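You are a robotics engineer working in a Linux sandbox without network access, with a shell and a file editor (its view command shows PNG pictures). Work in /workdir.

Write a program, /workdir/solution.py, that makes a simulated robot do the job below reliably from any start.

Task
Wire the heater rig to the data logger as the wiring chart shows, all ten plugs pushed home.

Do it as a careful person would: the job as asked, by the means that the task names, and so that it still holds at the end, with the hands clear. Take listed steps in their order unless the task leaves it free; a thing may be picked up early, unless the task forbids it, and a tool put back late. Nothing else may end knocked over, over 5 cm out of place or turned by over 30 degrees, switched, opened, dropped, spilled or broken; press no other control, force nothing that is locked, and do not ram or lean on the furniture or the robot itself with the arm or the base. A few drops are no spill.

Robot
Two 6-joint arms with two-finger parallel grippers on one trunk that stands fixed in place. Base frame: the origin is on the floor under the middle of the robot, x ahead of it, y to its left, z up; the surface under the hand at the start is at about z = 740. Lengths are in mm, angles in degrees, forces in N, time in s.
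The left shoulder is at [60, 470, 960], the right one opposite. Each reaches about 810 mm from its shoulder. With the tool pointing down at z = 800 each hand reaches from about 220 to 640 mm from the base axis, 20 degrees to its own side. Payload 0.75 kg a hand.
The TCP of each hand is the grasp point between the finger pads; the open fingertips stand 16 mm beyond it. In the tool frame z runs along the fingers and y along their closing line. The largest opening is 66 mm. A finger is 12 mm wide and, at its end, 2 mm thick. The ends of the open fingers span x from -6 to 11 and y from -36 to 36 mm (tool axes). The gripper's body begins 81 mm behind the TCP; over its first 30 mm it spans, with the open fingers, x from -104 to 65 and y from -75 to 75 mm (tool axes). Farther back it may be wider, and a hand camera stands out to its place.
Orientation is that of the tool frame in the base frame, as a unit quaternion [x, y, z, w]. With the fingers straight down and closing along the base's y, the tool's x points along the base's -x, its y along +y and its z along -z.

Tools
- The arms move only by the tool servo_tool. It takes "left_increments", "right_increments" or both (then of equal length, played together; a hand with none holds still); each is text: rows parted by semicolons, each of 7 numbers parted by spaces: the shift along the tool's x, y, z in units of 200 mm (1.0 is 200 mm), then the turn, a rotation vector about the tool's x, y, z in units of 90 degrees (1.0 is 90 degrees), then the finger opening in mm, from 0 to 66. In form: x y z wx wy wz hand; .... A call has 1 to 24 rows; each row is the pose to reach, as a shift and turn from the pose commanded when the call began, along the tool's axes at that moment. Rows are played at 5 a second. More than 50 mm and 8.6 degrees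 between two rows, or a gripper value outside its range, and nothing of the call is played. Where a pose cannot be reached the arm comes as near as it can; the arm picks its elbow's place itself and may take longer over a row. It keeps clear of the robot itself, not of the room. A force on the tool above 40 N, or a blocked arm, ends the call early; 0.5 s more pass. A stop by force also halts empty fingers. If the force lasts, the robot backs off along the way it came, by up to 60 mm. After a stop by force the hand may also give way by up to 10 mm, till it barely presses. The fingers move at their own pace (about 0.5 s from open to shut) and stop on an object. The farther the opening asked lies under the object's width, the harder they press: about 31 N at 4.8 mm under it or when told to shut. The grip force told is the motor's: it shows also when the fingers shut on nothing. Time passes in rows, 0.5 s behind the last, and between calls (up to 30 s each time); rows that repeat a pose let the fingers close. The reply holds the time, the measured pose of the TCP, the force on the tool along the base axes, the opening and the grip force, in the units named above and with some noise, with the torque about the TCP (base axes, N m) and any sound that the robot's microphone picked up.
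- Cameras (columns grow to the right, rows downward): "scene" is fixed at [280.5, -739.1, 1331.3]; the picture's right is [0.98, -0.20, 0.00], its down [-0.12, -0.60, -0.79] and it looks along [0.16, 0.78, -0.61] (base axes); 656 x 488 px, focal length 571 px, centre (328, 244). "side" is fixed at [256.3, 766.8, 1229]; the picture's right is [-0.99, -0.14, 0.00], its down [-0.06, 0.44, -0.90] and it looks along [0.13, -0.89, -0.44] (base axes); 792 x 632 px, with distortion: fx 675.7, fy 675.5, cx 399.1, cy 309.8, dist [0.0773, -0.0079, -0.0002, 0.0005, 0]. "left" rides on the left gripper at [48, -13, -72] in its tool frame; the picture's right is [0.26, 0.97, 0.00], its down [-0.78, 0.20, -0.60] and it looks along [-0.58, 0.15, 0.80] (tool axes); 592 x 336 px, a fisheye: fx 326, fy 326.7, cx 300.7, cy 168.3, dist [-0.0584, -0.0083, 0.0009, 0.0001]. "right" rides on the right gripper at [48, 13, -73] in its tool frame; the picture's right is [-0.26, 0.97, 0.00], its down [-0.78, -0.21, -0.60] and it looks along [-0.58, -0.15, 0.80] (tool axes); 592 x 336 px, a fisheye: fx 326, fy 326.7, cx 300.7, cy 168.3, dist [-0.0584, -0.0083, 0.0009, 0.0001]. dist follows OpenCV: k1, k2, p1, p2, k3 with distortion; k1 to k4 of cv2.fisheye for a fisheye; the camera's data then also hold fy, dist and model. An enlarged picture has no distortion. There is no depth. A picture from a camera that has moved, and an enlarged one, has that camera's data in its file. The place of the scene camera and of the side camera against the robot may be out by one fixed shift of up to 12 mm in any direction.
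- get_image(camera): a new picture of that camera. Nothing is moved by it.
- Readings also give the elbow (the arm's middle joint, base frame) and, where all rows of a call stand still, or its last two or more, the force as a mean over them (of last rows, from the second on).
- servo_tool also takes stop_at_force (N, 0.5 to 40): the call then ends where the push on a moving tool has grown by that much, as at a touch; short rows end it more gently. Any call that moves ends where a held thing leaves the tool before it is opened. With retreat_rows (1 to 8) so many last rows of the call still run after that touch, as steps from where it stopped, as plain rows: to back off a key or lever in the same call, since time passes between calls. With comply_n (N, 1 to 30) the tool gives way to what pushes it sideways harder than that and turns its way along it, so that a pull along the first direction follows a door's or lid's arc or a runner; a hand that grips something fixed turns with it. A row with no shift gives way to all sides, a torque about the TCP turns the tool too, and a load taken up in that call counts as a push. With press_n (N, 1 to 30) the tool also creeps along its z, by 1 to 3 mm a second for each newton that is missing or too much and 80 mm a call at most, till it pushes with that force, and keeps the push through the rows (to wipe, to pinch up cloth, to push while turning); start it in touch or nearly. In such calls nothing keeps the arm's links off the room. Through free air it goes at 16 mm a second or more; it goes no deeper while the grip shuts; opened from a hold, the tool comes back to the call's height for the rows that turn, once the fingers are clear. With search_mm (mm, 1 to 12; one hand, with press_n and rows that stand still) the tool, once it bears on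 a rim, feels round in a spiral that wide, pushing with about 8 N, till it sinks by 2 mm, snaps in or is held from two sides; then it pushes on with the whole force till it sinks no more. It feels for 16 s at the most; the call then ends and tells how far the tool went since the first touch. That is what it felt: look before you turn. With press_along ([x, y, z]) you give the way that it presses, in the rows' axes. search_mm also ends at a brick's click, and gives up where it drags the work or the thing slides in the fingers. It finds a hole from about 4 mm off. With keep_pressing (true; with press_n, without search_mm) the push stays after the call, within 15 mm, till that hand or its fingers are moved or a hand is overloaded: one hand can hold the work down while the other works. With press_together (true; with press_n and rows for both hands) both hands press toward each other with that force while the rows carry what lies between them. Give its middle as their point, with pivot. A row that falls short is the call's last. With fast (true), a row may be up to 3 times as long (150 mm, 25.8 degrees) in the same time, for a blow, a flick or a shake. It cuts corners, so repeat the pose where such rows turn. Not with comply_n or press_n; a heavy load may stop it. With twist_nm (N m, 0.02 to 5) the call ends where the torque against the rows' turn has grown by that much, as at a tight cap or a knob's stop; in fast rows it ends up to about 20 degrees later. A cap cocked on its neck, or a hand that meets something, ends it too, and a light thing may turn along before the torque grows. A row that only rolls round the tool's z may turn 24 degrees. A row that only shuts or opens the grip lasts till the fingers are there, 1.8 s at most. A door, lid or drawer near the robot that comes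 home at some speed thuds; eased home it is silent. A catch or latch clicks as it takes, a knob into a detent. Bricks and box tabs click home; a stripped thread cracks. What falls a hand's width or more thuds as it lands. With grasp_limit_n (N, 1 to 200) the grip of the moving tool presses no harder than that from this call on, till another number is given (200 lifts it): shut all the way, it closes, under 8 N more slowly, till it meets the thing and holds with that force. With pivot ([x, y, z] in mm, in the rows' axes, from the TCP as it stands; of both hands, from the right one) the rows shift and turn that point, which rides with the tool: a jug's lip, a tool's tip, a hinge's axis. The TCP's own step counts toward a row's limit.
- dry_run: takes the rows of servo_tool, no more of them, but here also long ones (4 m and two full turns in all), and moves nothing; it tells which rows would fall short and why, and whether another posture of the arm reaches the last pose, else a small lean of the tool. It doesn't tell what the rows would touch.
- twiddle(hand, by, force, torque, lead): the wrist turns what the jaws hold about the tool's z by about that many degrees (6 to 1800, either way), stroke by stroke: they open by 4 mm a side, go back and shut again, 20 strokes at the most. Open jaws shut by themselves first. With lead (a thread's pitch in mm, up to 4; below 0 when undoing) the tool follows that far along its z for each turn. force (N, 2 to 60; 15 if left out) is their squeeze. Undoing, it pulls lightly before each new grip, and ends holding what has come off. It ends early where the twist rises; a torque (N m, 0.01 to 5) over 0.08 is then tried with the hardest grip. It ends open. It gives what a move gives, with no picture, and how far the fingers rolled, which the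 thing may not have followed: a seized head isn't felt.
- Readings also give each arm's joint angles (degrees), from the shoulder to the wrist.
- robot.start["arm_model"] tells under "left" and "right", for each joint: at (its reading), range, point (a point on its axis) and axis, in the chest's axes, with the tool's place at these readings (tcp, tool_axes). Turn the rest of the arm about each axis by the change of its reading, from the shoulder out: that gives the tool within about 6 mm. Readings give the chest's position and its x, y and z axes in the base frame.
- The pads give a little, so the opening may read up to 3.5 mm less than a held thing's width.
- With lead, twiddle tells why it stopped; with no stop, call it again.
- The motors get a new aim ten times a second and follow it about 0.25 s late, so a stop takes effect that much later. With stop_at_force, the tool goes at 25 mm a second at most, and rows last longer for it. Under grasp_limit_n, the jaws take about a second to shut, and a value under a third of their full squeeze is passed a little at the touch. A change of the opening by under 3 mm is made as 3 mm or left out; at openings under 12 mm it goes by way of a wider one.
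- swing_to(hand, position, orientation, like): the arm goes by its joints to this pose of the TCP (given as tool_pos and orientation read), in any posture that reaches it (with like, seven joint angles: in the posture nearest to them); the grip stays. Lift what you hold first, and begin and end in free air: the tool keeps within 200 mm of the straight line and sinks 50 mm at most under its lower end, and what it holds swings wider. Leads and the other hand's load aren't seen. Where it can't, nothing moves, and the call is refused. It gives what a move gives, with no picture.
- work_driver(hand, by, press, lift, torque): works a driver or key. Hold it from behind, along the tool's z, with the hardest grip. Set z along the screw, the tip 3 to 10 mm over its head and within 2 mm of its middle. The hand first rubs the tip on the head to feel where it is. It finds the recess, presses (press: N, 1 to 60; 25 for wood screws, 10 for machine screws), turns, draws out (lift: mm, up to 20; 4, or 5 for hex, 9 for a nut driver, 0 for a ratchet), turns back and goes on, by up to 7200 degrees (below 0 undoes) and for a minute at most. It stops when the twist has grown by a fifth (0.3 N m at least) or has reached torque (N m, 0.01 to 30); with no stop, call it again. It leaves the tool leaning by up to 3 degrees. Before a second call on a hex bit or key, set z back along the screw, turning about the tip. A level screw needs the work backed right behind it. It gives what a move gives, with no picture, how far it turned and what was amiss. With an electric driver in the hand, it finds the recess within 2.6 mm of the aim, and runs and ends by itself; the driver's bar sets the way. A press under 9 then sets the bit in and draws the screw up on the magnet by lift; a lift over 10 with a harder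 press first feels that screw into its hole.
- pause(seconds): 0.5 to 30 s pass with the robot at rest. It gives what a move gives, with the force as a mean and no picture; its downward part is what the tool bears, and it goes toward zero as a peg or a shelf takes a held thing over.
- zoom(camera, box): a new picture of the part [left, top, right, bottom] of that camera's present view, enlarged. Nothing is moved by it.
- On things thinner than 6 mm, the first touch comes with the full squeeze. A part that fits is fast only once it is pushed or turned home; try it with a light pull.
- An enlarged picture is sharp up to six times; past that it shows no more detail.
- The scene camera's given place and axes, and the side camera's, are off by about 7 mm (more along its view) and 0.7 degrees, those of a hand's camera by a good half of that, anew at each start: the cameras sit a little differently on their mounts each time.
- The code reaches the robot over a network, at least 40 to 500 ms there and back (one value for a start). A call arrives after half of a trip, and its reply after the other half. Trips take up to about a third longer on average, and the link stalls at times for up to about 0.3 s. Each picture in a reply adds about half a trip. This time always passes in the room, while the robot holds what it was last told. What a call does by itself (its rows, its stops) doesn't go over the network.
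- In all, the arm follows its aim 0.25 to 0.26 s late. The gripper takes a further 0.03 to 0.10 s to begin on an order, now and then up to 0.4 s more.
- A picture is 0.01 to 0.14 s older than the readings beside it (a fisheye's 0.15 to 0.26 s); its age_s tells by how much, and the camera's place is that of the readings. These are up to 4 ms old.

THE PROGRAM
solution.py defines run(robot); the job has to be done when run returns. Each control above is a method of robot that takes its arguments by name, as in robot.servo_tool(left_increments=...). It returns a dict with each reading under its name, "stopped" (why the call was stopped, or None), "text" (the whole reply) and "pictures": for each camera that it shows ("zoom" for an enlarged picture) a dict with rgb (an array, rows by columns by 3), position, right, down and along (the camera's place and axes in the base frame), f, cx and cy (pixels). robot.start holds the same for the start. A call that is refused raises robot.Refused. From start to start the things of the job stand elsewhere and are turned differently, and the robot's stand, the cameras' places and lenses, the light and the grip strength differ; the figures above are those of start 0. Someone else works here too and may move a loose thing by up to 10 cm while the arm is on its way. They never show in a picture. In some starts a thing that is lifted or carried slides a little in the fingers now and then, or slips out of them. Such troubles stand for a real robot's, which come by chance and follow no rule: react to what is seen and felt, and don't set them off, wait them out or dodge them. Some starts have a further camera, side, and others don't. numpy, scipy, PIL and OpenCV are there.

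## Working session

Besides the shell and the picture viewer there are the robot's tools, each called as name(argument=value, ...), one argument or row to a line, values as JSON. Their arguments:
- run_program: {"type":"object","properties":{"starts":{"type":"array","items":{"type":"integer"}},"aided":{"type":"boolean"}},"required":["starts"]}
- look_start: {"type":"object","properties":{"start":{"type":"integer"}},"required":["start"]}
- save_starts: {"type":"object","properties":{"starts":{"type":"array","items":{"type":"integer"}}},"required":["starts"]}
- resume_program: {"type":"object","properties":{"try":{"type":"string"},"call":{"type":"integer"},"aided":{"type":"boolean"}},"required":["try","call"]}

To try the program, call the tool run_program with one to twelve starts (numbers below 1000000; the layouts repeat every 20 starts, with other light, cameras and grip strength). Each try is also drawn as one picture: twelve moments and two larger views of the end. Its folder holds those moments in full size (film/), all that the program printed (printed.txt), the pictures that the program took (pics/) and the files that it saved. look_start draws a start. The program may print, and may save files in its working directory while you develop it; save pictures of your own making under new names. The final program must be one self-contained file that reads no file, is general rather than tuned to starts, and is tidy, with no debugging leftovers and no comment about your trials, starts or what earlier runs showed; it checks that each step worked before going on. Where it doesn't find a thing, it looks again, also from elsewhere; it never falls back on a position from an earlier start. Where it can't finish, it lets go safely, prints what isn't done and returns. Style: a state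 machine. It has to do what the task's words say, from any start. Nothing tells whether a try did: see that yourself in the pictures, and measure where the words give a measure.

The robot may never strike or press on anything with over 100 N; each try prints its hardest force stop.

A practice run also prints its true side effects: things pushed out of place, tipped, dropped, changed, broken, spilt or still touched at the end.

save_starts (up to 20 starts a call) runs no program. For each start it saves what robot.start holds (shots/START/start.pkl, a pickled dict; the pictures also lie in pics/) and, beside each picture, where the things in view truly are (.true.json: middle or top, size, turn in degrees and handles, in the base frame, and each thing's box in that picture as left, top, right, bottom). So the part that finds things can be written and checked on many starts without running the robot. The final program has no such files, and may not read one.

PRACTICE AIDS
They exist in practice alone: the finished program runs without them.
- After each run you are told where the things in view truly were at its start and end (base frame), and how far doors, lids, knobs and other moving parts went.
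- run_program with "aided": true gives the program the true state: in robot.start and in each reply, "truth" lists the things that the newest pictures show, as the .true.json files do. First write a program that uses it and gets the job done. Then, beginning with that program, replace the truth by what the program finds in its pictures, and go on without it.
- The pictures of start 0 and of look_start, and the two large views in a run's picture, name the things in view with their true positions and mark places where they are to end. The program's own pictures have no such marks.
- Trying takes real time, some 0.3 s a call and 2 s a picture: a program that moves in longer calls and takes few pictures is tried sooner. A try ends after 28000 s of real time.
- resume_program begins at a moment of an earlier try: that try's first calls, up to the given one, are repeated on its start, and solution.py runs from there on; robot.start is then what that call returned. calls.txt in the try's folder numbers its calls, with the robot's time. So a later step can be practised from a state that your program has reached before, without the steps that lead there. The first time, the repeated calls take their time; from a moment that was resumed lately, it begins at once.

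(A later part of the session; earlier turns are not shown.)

View /workdir/v/a.png

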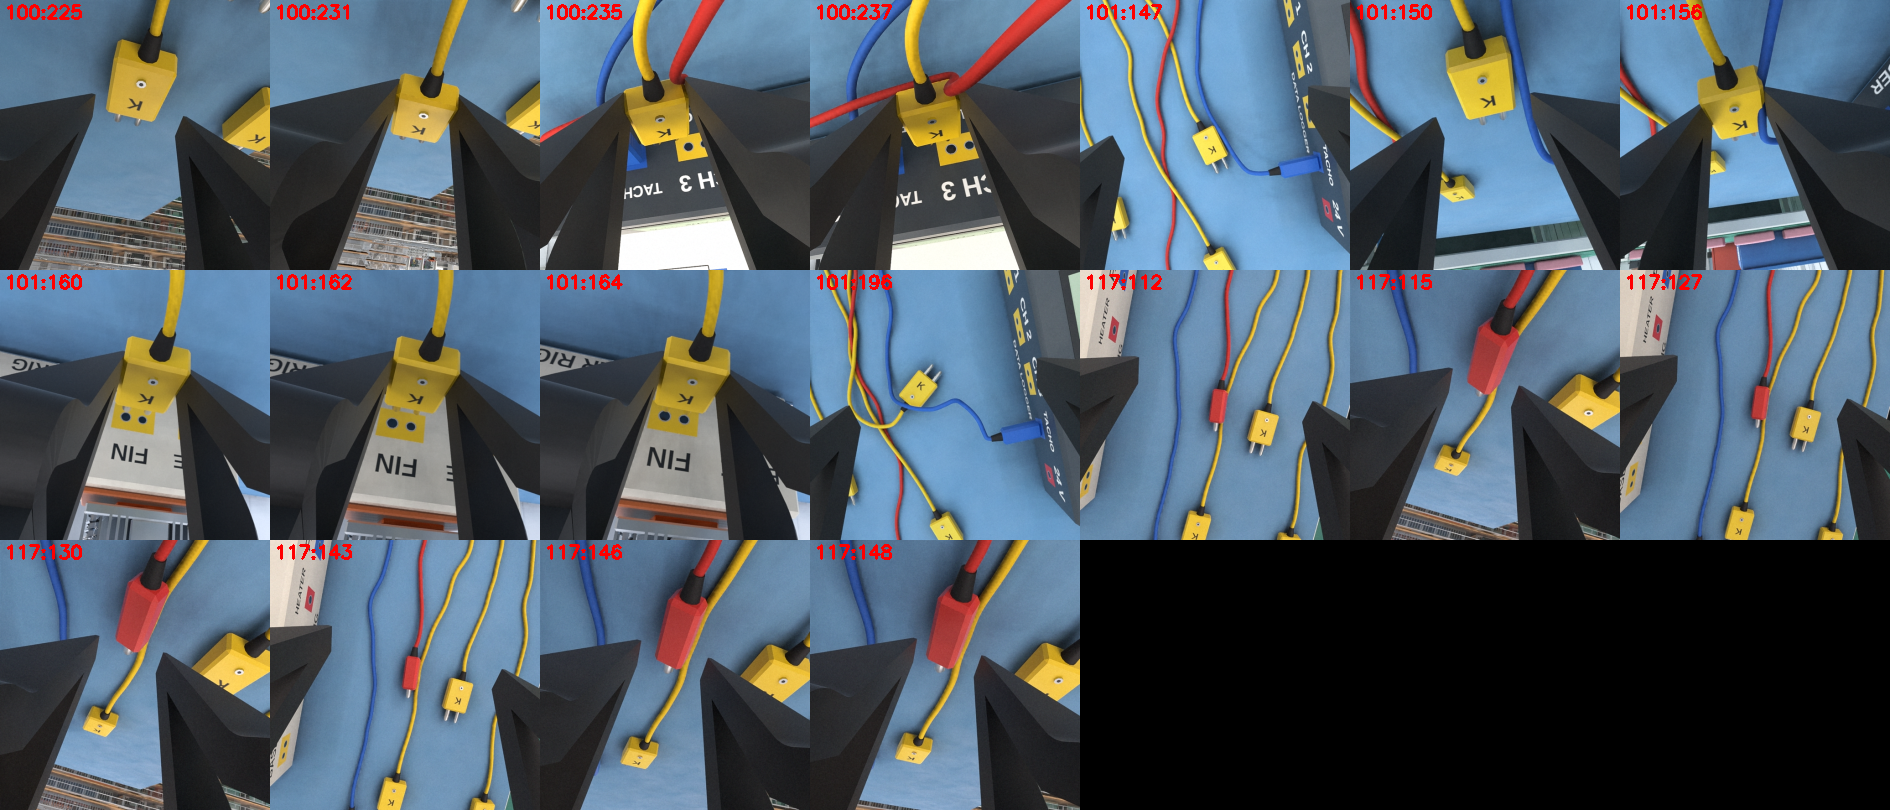

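```bash
cd /workdir; wc -l src/*; cat src/h_hand.py
```

```text
   145 src/a_geom.py
   132 src/b_edges.py
    83 src/c_plug.py
   123 src/d_face.py
    53 src/e_kin.py
    33 src/f_fingers.py
   167 src/g_find.py
   213 src/h_hand.py
    78 src/i_calib.py
   175 src/j_bench.py
   929 src/k_job.py
  2131 total


# ---------------------------------------------------------------- moving the hands

FRICTION_BAND = np.array([0.24, 0.7, 0.35, 0.11, 0.05, 0.22])
STIFFNESS = np.array([1.45, 4.0, 5.0, 0.87, 2.1, 0.5])
FULL_OPENING = 66.0
MAX_ROWS = 24


class Trouble(Exception):
    """A step did not work out as planned."""


class OutOfReach(Trouble):
    """A hand cannot get to a pose."""


class Hand:
    """One arm with its gripper and camera. Its poses are corrected for the joints' zero errors."""

    def __init__(self, robot, name):
        self.robot, self.name = robot, name
        self.side = 1 if name == "left" else -1
        self.chain = Chain(robot.start["arm_model"][name], shift(*robot.start["chest position"]))
        self.offsets = np.zeros(6)
        self.snapped = self.popped = False
        self.note(robot.start)
        self.aim = self.joints
        self.sag, self.play, self.strain = np.zeros((3, 6))
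        self.opening = FULL_OPENING
        self.lens = Picture(robot.start["pictures"][name])
        self.camera = inv(self.reading) @ self.lens.pose

    def note(self, reply):
        self.reading = shift(*reply[self.name + "_tool_pos"])
        self.reading[:3, :3] = Rotation.from_quat(reply[self.name + "_orientation"]).as_matrix()
        rounded = np.array(reply[self.name + "_joint angles"])[self.chain.used]
        exact = self.chain.solve(self.reading, rounded)
        self.joints = rounded if exact is None else exact
        self.gap = reply[self.name + "_finger_gap"]
        self.force = np.array(reply[self.name + "_wrist_force"])
        self.snapped |= "snap" in str(reply.get("heard"))
        self.popped |= "pop" in str(reply.get("heard"))

    @property
    def pose(self):
        return self.chain.forward(self.joints + self.offsets)[0]

    def reach(self, pose, near=None, bend=12.0, spare=4.0):
        """The joint readings for a pose, with the elbow bent and the joints off their stops by so much; or None."""
        joints = self.chain.solve(pose, (self.joints if near is None else near) + self.offsets)
        if joints is None or joints[2] < bend or np.minimum(joints - self.chain.low, self.chain.high - joints).min() < spare:
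            return None
        return joints - self.offsets

    def allows(self, pose, opening):
        """Whether the robot lets the hand come down to a pose that lies near its own stand."""
        route = [self.reach(shift(-5, 0, height) @ pose, None, 3.0, 0.0) for height in (45, -4)]
        if any(joints is None for joints in route):
            return False
        rows = self.rows([joints + self.sag for joints in route], opening)
        return "fall short" not in self.robot.dry_run(**{self.name + "_increments": rows})["text"]

    def route(self, goal, step, near=None, partly=False, spare=0.0):
        """Joint readings along the straight way to a pose, slowing down at its end; partly: as far as the arm gets."""
        near = self.joints if near is None else near
        start = self.chain.forward(near + self.offsets)[0]
        way = difference(goal, start)
        count = max(1, int(np.ceil(max(norm(way[:3]) / step, norm(way[3:]) / min(6.0, step / 2)))))
        shares = np.arange(1, count + 1) / count
        if count > 1 and step > 10:
            shares = np.r_[shares[:-1], 1 - 0.45 / count, 1 - 0.15 / count, 1]
        route = [near]
        for share in shares:
            pose = twist(np.r_[start[:3, 3] + share * way[:3], share * way[3:]])
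            pose[:3, :3] = pose[:3, :3] @ start[:3, :3]
            joints = self.reach(pose, route[-1], 3.0, spare)
            if joints is None or np.abs(joints - route[-1]).max() > 25:
                if partly:
                    return route
                raise OutOfReach(f"the {self.name} hand cannot reach {np.round(goal[:3, 3])}")
            route.append(joints)
        return route[1:]

    def turning_route(self, goal, step, near):
        """A straight route on which the hand turns the way round that its wrist allows, though that be the longer one."""
        joints = self.reach(goal, near, 3.0, 0.0)
        if joints is None or np.abs(joints - near).max() < 120:
            return self.route(goal, step, near)
        start, halfway = (self.chain.forward(posture + self.offsets)[0] for posture in (near, (near + joints) / 2))
        halfway[:3, 3] = (start[:3, 3] + goal[:3, 3]) / 2
        first = self.route(halfway, step, near)
        return first + self.route(goal, step, first[-1])

    def aims(self, route, push):
        """What to command for a route: ahead of each joint by its friction, and by its give under the push."""
        jacobian = self.chain.forward(route[-1])[1]
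        strain = np.degrees(jacobian[:3].T @ push) / 1000 / STIFFNESS
        aims, last, play = [], self.joints, self.play
        for k, joints in enumerate(route, 1):
            moving = np.abs(joints - last) > 0.02
            play = np.where(moving, np.sign(joints - last) * FRICTION_BAND, play)
            aims.append(joints + self.sag + play + self.strain + (strain - self.strain) * k / len(route))
            last = np.where(moving, joints, last)
        self.strain = strain
        return aims

    def splits(self, aims):
        """Into how many rows the step to each aim has to be split."""
        poses = [self.chain.forward(aim)[0] for aim in (self.aim, *aims)]
        steps = [difference(pose, last) for last, pose in itertools.pairwise(poses)]
        return [1 + int(max(norm(step[:3]) / 42, norm(step[3:]) / 7.8)) for step in steps]

    def rows(self, aims, opening):
        steps = [untwist(inv(self.chain.forward(self.aim)[0]) @ self.chain.forward(aim)[0]) for aim in aims]
        return ";".join(" ".join(f"{value:.6f}" for value in (*step[:3] / 200, *step[3:] / 90, opening)) for step in steps)

    def follow(self, aims, reply, in_touch):
        """Keeps account of the command and of each joint's place in its friction band; tells if the hand fell short."""
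        last_aim, last_joints = self.aim, self.joints
        self.note(reply)
        if reply["stopped"]:
            self.aim = self.joints
            self.sag, self.play, self.strain = np.zeros((3, 6))
            return True
        for aim in aims:
            self.play = np.clip(self.play + aim - self.aim, -FRICTION_BAND, FRICTION_BAND)
            self.aim = aim
        moved = self.joints - last_joints
        freed = (np.abs(moved) > 0.1) & (np.abs(self.aim - last_aim) < 3) & (moved * (self.aim - last_aim) > 0)
        self.play = np.where(freed, np.sign(moved) * FRICTION_BAND, self.play)
        settled = self.joints + self.sag + self.play
        behind = norm(self.chain.forward(self.joints)[1][:3] @ (self.aim - settled))
        barred, astray = f"{self.name} hand out of reach" in reply["text"], behind > 30 and not in_touch
        if barred or astray and norm(self.force) < 12:
            self.aim, self.strain = settled, np.zeros(6)
        elif not astray and not in_touch:
            self.sag = self.aim - self.joints - self.play
        return astray or barred and behind > 5

    def look(self, point=None, field=100.0):
        """A picture: the whole view, or one enlarged to so many millimetres around a point."""
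        if point is None:
            reply = self.robot.get_image(camera=self.name)
        else:
            self.lens.pose = self.pose @ self.camera
            size = np.array([self.lens.width, self.lens.height])
            half = np.clip(self.lens.focal[0] * field / 2 / norm(point - self.lens.eye), 45, size[1] / 2 - 1)
            middle = np.clip(self.lens.project(point), half, size - 1 - half)
            reply = self.robot.zoom(camera=self.name, box=[int(v) for v in (*middle - half, *middle + half)])
        picture = Picture(next(iter(reply["pictures"].values())))
        picture.pose = self.pose @ self.camera
        picture.hidden = finger_mask(picture, self.pose, self.gap)
        return picture


def resampled(points, times):
    return np.array([np.interp(times, np.arange(len(points)), column) for column in np.transpose(points)]).T


def play(routes, hold=1, push=(0, 0, 0), release=False, in_touch=False, least_rows=1, **options):
    """Takes hands along their routes together; at the end they push with the given force, and release it if asked."""
    robot = next(iter(routes)).robot
    count = max(least_rows, *(len(route) for route in routes.values()))
    aims = {}
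    for hand, route in routes.items():
        route = resampled([hand.joints, *route], np.linspace(0, len(route), count + 1)[1:])
        aims[hand] = hand.aims(route, np.asarray(push, float))
        aims[hand] += aims[hand][-1:] * hold
        if release:
            aims[hand] += hand.aims([route[-1]] * 4, np.zeros(3))
    splits = np.max([hand.splits(aims[hand]) for hand in routes], 0)
    times = np.concatenate([k + np.arange(1, split + 1) / split for k, split in enumerate(splits)])
    aims = {hand: resampled([hand.aim, *aims[hand]], times) for hand in routes}
    for first in range(0, len(times), MAX_ROWS):
        part = {hand: aims[hand][first:first + MAX_ROWS] for hand in routes}
        rows = {hand.name + "_increments": hand.rows(part[hand], hand.opening) for hand in routes}
        reply = robot.servo_tool(**rows, **options)
        short = [hand.name for hand in routes if hand.follow(part[hand], reply, in_touch)]
        if reply["stopped"]:
            raise Trouble(reply["stopped"])
        if short:
            raise OutOfReach(f"the {short[0]} hand did not get where it was sent")


def move(hand, goal, step=26.0, **options):
    """Takes a hand straight to a pose."""
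    play({hand: hand.route(goal, step)}, **options)


def steer(hand, goal, step, tolerance):
    """Takes a hand to a pose, correcting until it is that near."""
    for _ in range(3):
        move(hand, goal, step)
        if norm(difference(goal, hand.pose)[:3]) < tolerance:
            return


def tug(hand, goal):
    """Takes a hand to a pose against a cable that may hold it back, pulling ever harder; tells if it got there."""
    for beyond in np.linspace(30, 54, 14):
        way = difference(goal, hand.pose)[:3]
        move(hand, shift(*unit(way) * min(0, beyond - norm(way))) @ goal, 10.0, hold=4, in_touch=True)
        print("tug", hand.pose[:3, 3], difference(goal, hand.pose)[:3], hand.force, hand.gap)
        if norm(difference(goal, hand.pose)[:3]) < 16:
            return True
    return False


def set_opening(hand, opening):
    hand.opening = float(np.clip(opening, 0, FULL_OPENING))
    play({hand: [hand.joints]}, hold=3, in_touch=True)
```

```bash
cd /workdir; sed -n 1,470p src/k_job.py
```

```text
# ---------------------------------------------------------------- the job

WIRING = (("BASE", "CH 2"), ("FIN", "CH 3"), ("AIR", "CH 1"), ("HEATER", "24 V"), ("FAN", "TACHO"))
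LEAD_LENGTH = 500.0
CABLE_LENGTH = 445.0
FEELING_PUSHES = ((9, -1.2), (16, 2.5))
FIRM_PUSHES = (21, 25, 29, 33)
HOME_GAP = 2.3
SETBACKS_PER_LEAD = 16
SETBACKS_IN_ALL = 60
TOP_VIEWS = ((90, -30), (60, -25), (90, -15), (30, -15), (0, -5), (-30, 10))
SOCKET_VIEWS = ((0, -5), (-25, 0), (25, 0), (-40, 10))
BRUSH_WAYS = ((1, -1), (1, 0), (0, -1))
PEELING_ARC = ((0.2, -3), (0.4, -3), (0.6, -2), (0.8, 0), (1, 4))


class End:
    """One plug of a lead, with its socket and the hand that brings it there."""

    def __init__(self, hand, panel, label):
        self.hand, self.panel, self.label = hand, panel, label
        self.index = panel.labels.index(label)
        self.kind = panel.shapes[self.index]
        self.plug = None
        self.in_hand = None
        self.entered = self.home = False
        self.face, self.roll = panel.pose, 0.0
        self.poor_grips, self.cover = [], ()
        self.troubles = self.brushings = self.pushes = self.peels_left = 0

    @property
    def held(self):
        return self.in_hand is not None

    @property
    def loose(self):
        return not self.held and not self.entered

    @property
    def socket(self):
        return self.face @ self.panel.socket(self.index)

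    @property
    def seat(self):
        """The plug's pose when it is home."""
        return self.socket @ frame(roll=self.roll)

    def tool_at(self, depth, y=0.0, z=0.0):
        """The tool's pose at which the tips of the pins are so deep in the socket."""
        way = self.face[:3, :3] @ [depth - self.kind.pin_length, y, z]
        return shift(*way) @ self.seat @ inv(self.in_hand)

    def tips(self):
        """Where the tips of the pins are from the mouth of the socket."""
        return apply(inv(self.socket) @ self.hand.pose @ self.in_hand, [self.kind.pin_length, 0, 0])

    def overhangs(self, plug):
        """Whether this plug, once home, would keep the fingers from one that lies on the bench."""
        x, y, _ = apply(inv(self.socket), plug.middle)
        return -78 < x < 10 and abs(y) < 65

    @property
    def corner(self):
        """The frame of the box's outer front corner."""
        return self.panel.pose @ shift(y=self.panel.blocks[0, 1, 1] * self.hand.side)

    def grazes_corner(self, plug, mate):
        """Whether the lead between two lying plugs runs so close by that corner that it may be caught under it."""
        (x, y, _), (mate_x, mate_y, _) = apply(inv(self.corner), [plug.middle, mate.middle]) * [1, self.hand.side, 1]
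        return y > 30 and np.interp(0, (mate_y, y), (mate_x, x)) > -7

    def round_corner(self, pose, share, out):
        """A pose swung about that corner by a share of the way to the box's front, and moved out from the corner."""
        local = inv(self.corner) @ pose
        outward = unit(local[:3, 3] * [1, 1, 0])
        turn = 200 - np.degrees(np.arctan2(outward[1] * self.hand.side, outward[0])) % 360
        return self.corner @ frame(yaw=share * turn * self.hand.side) @ shift(*out * outward) @ local


class Lead:
    def __init__(self, ends):
        self.ends, self.kind = ends, ends[0].kind
        self.setbacks = 0
        self.span = norm(ends[0].socket[:3, 3] - ends[1].socket[:3, 3])
        self.loop_depth = np.sqrt(2 * (CABLE_LENGTH / np.pi) ** 2 - (self.span / 2) ** 2)

    def __str__(self):
        return " to ".join(end.label for end in self.ends)

    @property
    def done(self):
        return all(end.home for end in self.ends)

    @property
    def begun(self):
        return any(end.entered for end in self.ends)

    @property
    def open(self):
        return not self.done and self.setbacks < SETBACKS_PER_LEAD

    def other(self, end):
        return self.ends[1 - self.ends.index(end)]

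    def crowds(self, plug):
        """How near the loop that this lead will make comes to a plug on the bench, from 0 to 1."""
        a, b = (apply(end.socket, [-44, 0, 0])[:2] for end in self.ends)
        turn = np.linspace(0, np.pi, 40)[:, None]
        loop = (a + b) / 2 + (b - a) / 2 * np.cos(turn) - [self.loop_depth, 0] * np.sin(turn)
        return np.exp(-(norm(loop - plug.middle[:2]).min() / 40) ** 2)


class Job:
    """The state machine. Each state is a method that does one step and returns the next state."""

    def __init__(self, robot):
        self.robot = robot
        self.hands = [Hand(robot, "left"), Hand(robot, "right")]
        self.panels = {}
        self.leads, self.lead, self.end = [], None, None
        self.loose = {hand: [] for hand in self.hands}
        self.setbacks = 0
        self.inspections = 0

    def run(self):
        state = self.calibrate
        while state:
            try:
                state = state()
            except (Trouble, self.robot.Refused) as trouble:
                print(f"{state.__name__}: {trouble}")
                self.setbacks += 1
                state = None if state == self.finish else self.recover

    @property
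    def ends(self):
        return [end for lead in self.leads for end in lead.ends]

    @property
    def middle(self):
        """The point between the fronts of the two boxes."""
        return np.mean([panel.pose[:3, 3] for panel in self.panels.values()], 0)

    # ------------------------------------------------------------ states

    def calibrate(self):
        """Finds both boxes, and how the cameras and joints really stand."""
        play({hand: hand.route(shift(z=max(0, 960 - hand.pose[2, 3])) @ hand.pose, 26) for hand in self.hands})
        play({hand: hand.route(rest_pose(hand), 26) for hand in self.hands})
        for hand in self.hands:
            self.calibrate_camera(hand)
        self.find_panels()
        views = [view for hand in self.hands for view in self.view_panels(hand)]
        if calibrate_arms(self.hands, list(self.panels.values()), views) > 1.5:
            raise Trouble("the views of the boxes do not agree")
        for view in sorted(views, key=lambda view: norm(view.sockets - view.eye).mean()):
            view.learn_lettering()
        self.leads = [Lead([End(hand, panel, next(label for label in pair if label in panel.labels))
                            for hand, panel in self.panels.items()]) for pair in WIRING]
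        return self.survey

    def survey(self):
        """Goes on with a lead that is half in, or else finds the plugs of those that are still to be connected."""
        self.lead = next((lead for lead in self.leads if lead.open and lead.begun), None)
        if self.lead:
            return self.proceed
        if any(hand.popped for hand in self.hands) or not any(lead.open for lead in self.leads):
            return self.inspect
        for hand in self.hands:
            self.loose[hand] = self.search(hand, SHAPES, self.loose[hand])
            self.withdraw(hand)
        return self.choose

    def choose(self):
        """Takes the lead that will be least in the way of the others; first has plugs moved from under its sockets."""
        leads = [lead for lead in self.leads if lead.open]
        tethered = [(end.hand, end.kind) for lead in self.leads if lead.begun for end in lead.ends if end.loose]
        options = [(*self.harm(lead, end, plug), lead, end, plug) for lead in leads for end in lead.ends
                   if self.loose_like(lead.other(end)) and (end.hand, end.kind) not in tethered
                   for plug in self.loose_like(end)]
        if not options:
            for lead in leads:
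                lead.setbacks += SETBACKS_PER_LEAD / 3
            raise Trouble("no whole lead was found")
        _, under, self.lead, self.end, plug = min(options, key=lambda option: option[0])
        for end in self.lead.ends:
            end.plug, end.peels_left = None, 0
        if under and self.lead.setbacks < 4:
            self.move_aside(under[0])
            return self.survey
        print(f"connecting {self.lead}")
        self.lead.ends.sort(key=lambda end: end is not self.end)
        self.end.peels_left = 3 * self.end.grazes_corner(plug, self.likely_mate(self.lead, self.end, plug))
        self.claim(self.end, plug)
        return self.proceed

    def proceed(self):
        """Decides on the next step for the lead in hand."""
        if self.lead.setbacks >= SETBACKS_PER_LEAD:
            return self.give_up
        for self.end in self.lead.ends:
            if self.end.loose:
                return self.peel if self.end.peels_left else self.fetch if self.end.plug else self.pair
            if not self.end.held and not self.end.home:
                return self.check
        return self.survey if self.lead.done else self.carry

    def peel(self):
        """Frees a lead from under the corner of a box by taking its plug round that corner, with growing tugs."""
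        end, hand = self.end, self.end.hand
        end.peels_left -= 1
        busy = clutter(self.look_again(end), end.plug)
        grip = self.choose_grip(hand, end.plug, busy, [grip for grip in BODY_GRIPS if grip.turn and grip.height < 1])
        spot = self.free_spot(hand, end.plug, grip, busy)
        self.pick_up(hand, end.plug, grip, busy)
        start = hand.pose
        for share, out in PEELING_ARC:
            move(hand, end.round_corner(start, share, out), 10.0, in_touch=True)
        goals = [end.round_corner(start, 1, out) for out in (110, 85, 60, 35)]
        if tug(hand, next((goal for goal in goals if self.room_at(hand, goal, 14, 25) > 5), hand.pose)):
            end.peels_left = 0
        self.lay_down(hand, end.plug, grip, end.plug.pose if end.peels_left else spot)
        return self.proceed

    def fetch(self):
        """Picks a plug up; one that cannot be gripped well or has its K down is first moved."""
        end = self.end
        picture = self.look_again(end)
        looped = {lead.kind.cue for lead in self.leads if lead.begun and not end.brushings}
        end.cover = cable_over(picture, end.plug, looped)
        if len(end.cover) and end.brushings < len(BRUSH_WAYS):
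            return self.brush
        busy = clutter(picture, end.plug)
        roll = self.roll_needed(end, picture)
        grips = [grip for grip in FIRM_GRIPS + BODY_GRIPS + BOOT_GRIPS if not roll or grip.can_roll(end.plug, roll)]
        grip = self.choose_grip(end.hand, end.plug, busy, grips, end)
        end.poor_grips.append(grip)
        if grip.firm:
            self.pick_up(end.hand, end.plug, grip, busy)
            end.in_hand, end.troubles, end.pushes = grip.held(end.plug), 0, 0
            self.locate_held(end, self.look_at_held(end), 2.0)
        else:
            self.relocate(end.hand, end.plug, grip, busy, roll)
            self.lead.setbacks += 0.5
        end.poor_grips, end.brushings = [], 0
        return self.proceed

    def brush(self):
        """Sweeps a cable off a plug with the shut fingers, toward the inside of its loop, where it has slack."""
        end, hand, plug = self.end, self.end.hand, self.end.plug
        way = unit(np.array([*BRUSH_WAYS[end.brushings], 0]) * [1, hand.side, 1])
        end.brushings += 1
        centre = np.r_[end.cover.mean(0)[:2], apply(plug.pose, plug.shape.corners)[:, 2].max() + 1.0]
        first, last = ((end.cover - centre) @ way).min() - 18, ((plug.rim() - centre) @ way).max() + 22
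        for reach, tilt, yaw in itertools.product(np.arange(last, 0, -8), (0, 20), (45, 0, 90)):
            stroke = [hand_pose(centre + along * way, yaw * hand.side, tilt) @ shift(-3.2, 0, -FINGER_LENGTH)
                      for along in (first, reach)]
            start, stop = (above_bench(tool, 0, centre[2] - TABLE_Z) for tool in stroke)
            if all(self.room_at(hand, tool, 0, 25) > 5 for tool in (start, stop)):
                print("brush", centre, way, round(first), round(reach), round(last), tilt, yaw)
                hand.opening = 0
                self.go(hand, shift(z=35) @ start)
                steer(hand, start, 7.0, 1.2)
                move(hand, stop, 6.0, in_touch=True, stop_at_force=18)
                print("swept", difference(stop, hand.pose)[:3], hand.force)
                self.back_out(hand, 50.0, 12.0)
                break
        return self.fetch

    def pair(self):
        """Finds the other end of the lead in hand; among several of one kind, by which one follows a tug."""
        end, first = self.end, self.lead.other(self.end)
        plugs, suspect, start = self.search_like(end), None, first.hand.pose
        if len(plugs) == 1 == self.count_loose(end.hand, end.kind):
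            self.claim(end, plugs[0])
            return self.proceed
        for _ in range(5):
            away = unit((first.hand.pose[:3, 3] - np.mean([plug.middle for plug in plugs], 0)) * [1, 1, 0])
            with contextlib.suppress(Trouble):
                self.go(first.hand, shift(*35 * away + 18 * UP) @ first.hand.pose, first, 8.0, stop_at_force=18)
            before, plugs = plugs, self.search_like(end)
            old, new, followed = follower(before, plugs, away)
            slack = LEAD_LENGTH - norm(new.middle - first.hand.pose[:3, 3])
            print("moves", round(followed), round(slack), [round(norm((a.middle - b.middle)[:2])) for a, b in matched(before, plugs)])
            if slack > -20 and (followed > 20 and slack < 45 or followed > 5 and old is suspect):
                self.claim(end, new)
                self.go(first.hand, shift(*-25 * away) @ first.hand.pose, first, 8.0)
                return self.proceed
            suspect = new if followed > 5 else None
        self.go(first.hand, shift(z=30) @ start, first, 12.0)
        self.end = first
        self.lead.setbacks += 2
        return self.regrip

    def carry(self):
        """Brings the held plugs in front of their sockets, both at once so that the cable stays slack."""
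        held = [end for end in self.lead.ends if end.held]
        for self.end in held:
            if not self.can_plug_in(self.end):
                return self.regrip
        lifts = {end.hand: shift(0, -12 * end.hand.side, 22 - end.tips()[2]) @ end.hand.pose
                 for end in held if end.tips()[2] < 10}
        if lifts:
            play({hand: hand.route(pose, 12.0, partly=True, spare=2.0) for hand, pose in lifts.items()})
        self.end, waiting = held[0], np.clip(390 - self.lead.span, 25, 110)
        follow_ways({end.hand: plan_way(end.hand, end.tool_at(-42, waiting * end.hand.side * (end is not self.end), 22),
                                        self.blocks() + STAND, apply(end.in_hand, end.kind.outline), 16.0) for end in held})
        return self.insert

    def insert(self):
        """Steers the pins into the socket by sight, until a light push shows that they have entered."""
        end = self.end
        move(end.hand, end.tool_at(-30, 0, 6), 8.0)
        self.sight(end)
        for y, z in ((0, 0), (0, 0), (0, 1.8), (0, -1.8), (1.8, 0), (-1.8, 0)):
            end.hand.snapped = False
            for depth in (-14, -8, -4, -4, -4):
                if not self.can_plug_in(end):
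                    return self.regrip
                move(end.hand, end.tool_at(depth, y, z), 8.0 if depth < -10 else 4.0)
                self.sight(end)
                if end.tips()[0] > -6.5 and norm(end.tips()[1:] - [y, z]) < 1.3:
                    break
            move(end.hand, end.tool_at(2, y, z), 2.0, in_touch=True)
            if all(self.press(end, force) > depth and norm(end.tips()[1:]) < 3 or end.hand.snapped
                   for force, depth in FEELING_PUSHES):
                return self.push
            self.back_off(end)
        raise Trouble(f"the plug did not enter {end.label}")

    def push(self):
        """Pushes ever harder until the plug snaps home, then lets go."""
        end, hand = self.end, self.end.hand
        end.entered, end.pushes = True, end.pushes + 1
        for force in FIRM_PUSHES:
            if not hand.snapped:
                self.press(end, force, release=True)
        play({hand: [hand.joints]}, in_touch=True, least_rows=4)
        end.home = hand.snapped and end.tips()[0] > end.kind.pin_length - 4
        print(f"{end.label}: {'snapped home' if end.home else 'pushed in, but no snap was heard'}")
        self.let_go(end)
        return self.proceed

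    def check(self):
        """Looks whether a plug that has entered its socket is home; if it is only part way in, takes it again."""
        end = self.end
        self.judge_seat(end)
        if end.home or not end.entered:
            self.withdraw(end.hand)
            return self.proceed
        self.lead.setbacks += 3
        grip = Grip(20, 25, angles(end.plug.pose)[2], 4.5, 0, firm=True)
        self.approach(end.hand, end.plug, grip)
        self.take(end.hand, end.plug, grip)
        end.in_hand, end.roll = grip.held(end.plug), grip.lean
        self.sight(end)
        return self.push if end.pushes < 2 else self.pull_out

    def pull_out(self):
        """Pulls out a plug that will not go home, as something may be caught behind it, and lays it down."""
        end = self.end
        for force in (5, 12, 20, 28):
            move(end.hand, end.tool_at(-5), 3.0, hold=2, push=-force * end.face[:3, 0], release=True, in_touch=True)
            self.sight(end)
            if end.tips()[0] < -1:
                end.entered = end.hand.snapped = False
                self.back_off(end)
                return self.regrip
        raise Trouble(f"the plug does not come out of {end.label}")

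    def regrip(self):
        """Lays down a plug that sits badly in the fingers, to take it anew."""
        self.lead.setbacks += 1
        self.put_back(self.end)
        return self.proceed

    def inspect(self):
        """Looks at every plugged socket, at the end or after a pop was heard; whatever is not home gets another try."""
        self.inspections += not any(lead.open for lead in self.leads)
        for hand in self.hands:
            hand.popped = False
            for end in sorted(self.ends, key=lambda end: end.index):
                if end.hand is hand and end.home:
                    self.judge_seat(end)
            self.withdraw(hand)
        if all(lead.done for lead in self.leads) or self.inspections > 2:
            return self.finish
        for lead in self.leads:
            lead.setbacks = min(lead.setbacks, SETBACKS_PER_LEAD / 2)
        return self.survey

    def recover(self):
        """After a setback: finds out what the hands still hold, gets clear, and goes on if there is hope."""
        reply = self.robot.pause(seconds=0.8)
        for hand in self.hands:
            hand.note(reply)
        if self.setbacks > SETBACKS_IN_ALL:
            return self.finish
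        for end in self.ends:
            if end.held and end.hand.gap < end.plug.shape.width - 4:
                end.plug.pose, end.in_hand = end.hand.pose @ end.in_hand, None
            elif end.held and (end.entered or end.hand.snapped):
                end.entered = True
                self.let_go(end)
            elif end.held and end.tips()[0] > -20 and norm(end.tips()[1:]) < 20:
                self.back_off(end)
        for hand in self.hands:
            if not any(end.held and end.hand is hand for end in self.ends):
                self.withdraw(hand)
        if not self.leads:
            return self.calibrate if self.setbacks < 4 else self.finish
        if not self.lead:
            return self.survey
        self.lead.setbacks += 1
        self.end.troubles += 1
        if self.end.held and self.end.troubles > 1:
            return self.regrip
        return self.proceed if any(end.plug for end in self.lead.ends) else self.survey

    def give_up(self):
        """Leaves a lead that has had too many setbacks, and turns to the others."""
        for end in self.lead.ends:
            if end.held:
                self.put_back(end)
        return self.survey

    def finish(self):
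        """Leaves the hands empty and clear, and tells what is not done."""
        undone = [str(lead) for lead in self.leads if not lead.done] if self.leads else ["all the leads"]
        print("not connected: " + ", ".join(undone) if undone else "all ten plugs are home")
        for end in self.ends:
            if end.held:
                self.put_back(end)
        for hand in self.hands:
            self.withdraw(hand)
        return None

    # ------------------------------------------------------------ getting about

    def blocks(self):
        """The boxes and the plugs in them."""
        blocks = [Block(panel.pose, *corners) for panel in self.panels.values() for corners in panel.blocks]
        return blocks + [Block.around(end.seat, end.kind) for end in self.ends if end.entered and end is not self.end]

    def obstacles(self, hand):
        """The fixed things and the other hand."""
        other = self.hands[1 - self.hands.index(hand)].pose
        return [*self.blocks(), *STAND, Block(other, (-115, -90, -260), (80, 90, -60)), Block(other, (-25, -65, -60), (25, 65, 20))]

    def room_at(self, hand, tool, opening, bend):
        """How far the hand would be from all obstacles at a pose; below zero if it cannot get there."""
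        points = apply(tool, hand_points(opening))
        room = clearance(self.obstacles(hand), points)
        if room < 0 or hand.reach(tool, bend=bend) is None or clearance(STAND, points) < 25 and not hand.allows(tool, opening):
            return -1.0
        return room

    def go(self, hand, goal, end=None, step=26.0, **options):
        """Takes a hand, and the plug that it holds, to a pose by a clear way."""
        load = apply(end.in_hand, end.kind.outline) if end else ()
        follow_ways({hand: plan_way(hand, goal, self.obstacles(hand), load, step)}, **options)

    def withdraw(self, hand):
        """Lifts an empty hand out of the work and rests it at its own side."""
        if hand.pose[2, 3] < 830:
            if hand.opening == 0:
                set_opening(hand, max(hand.gap + 8, 14))
            self.back_out(hand, 30.0, 6.0)
```

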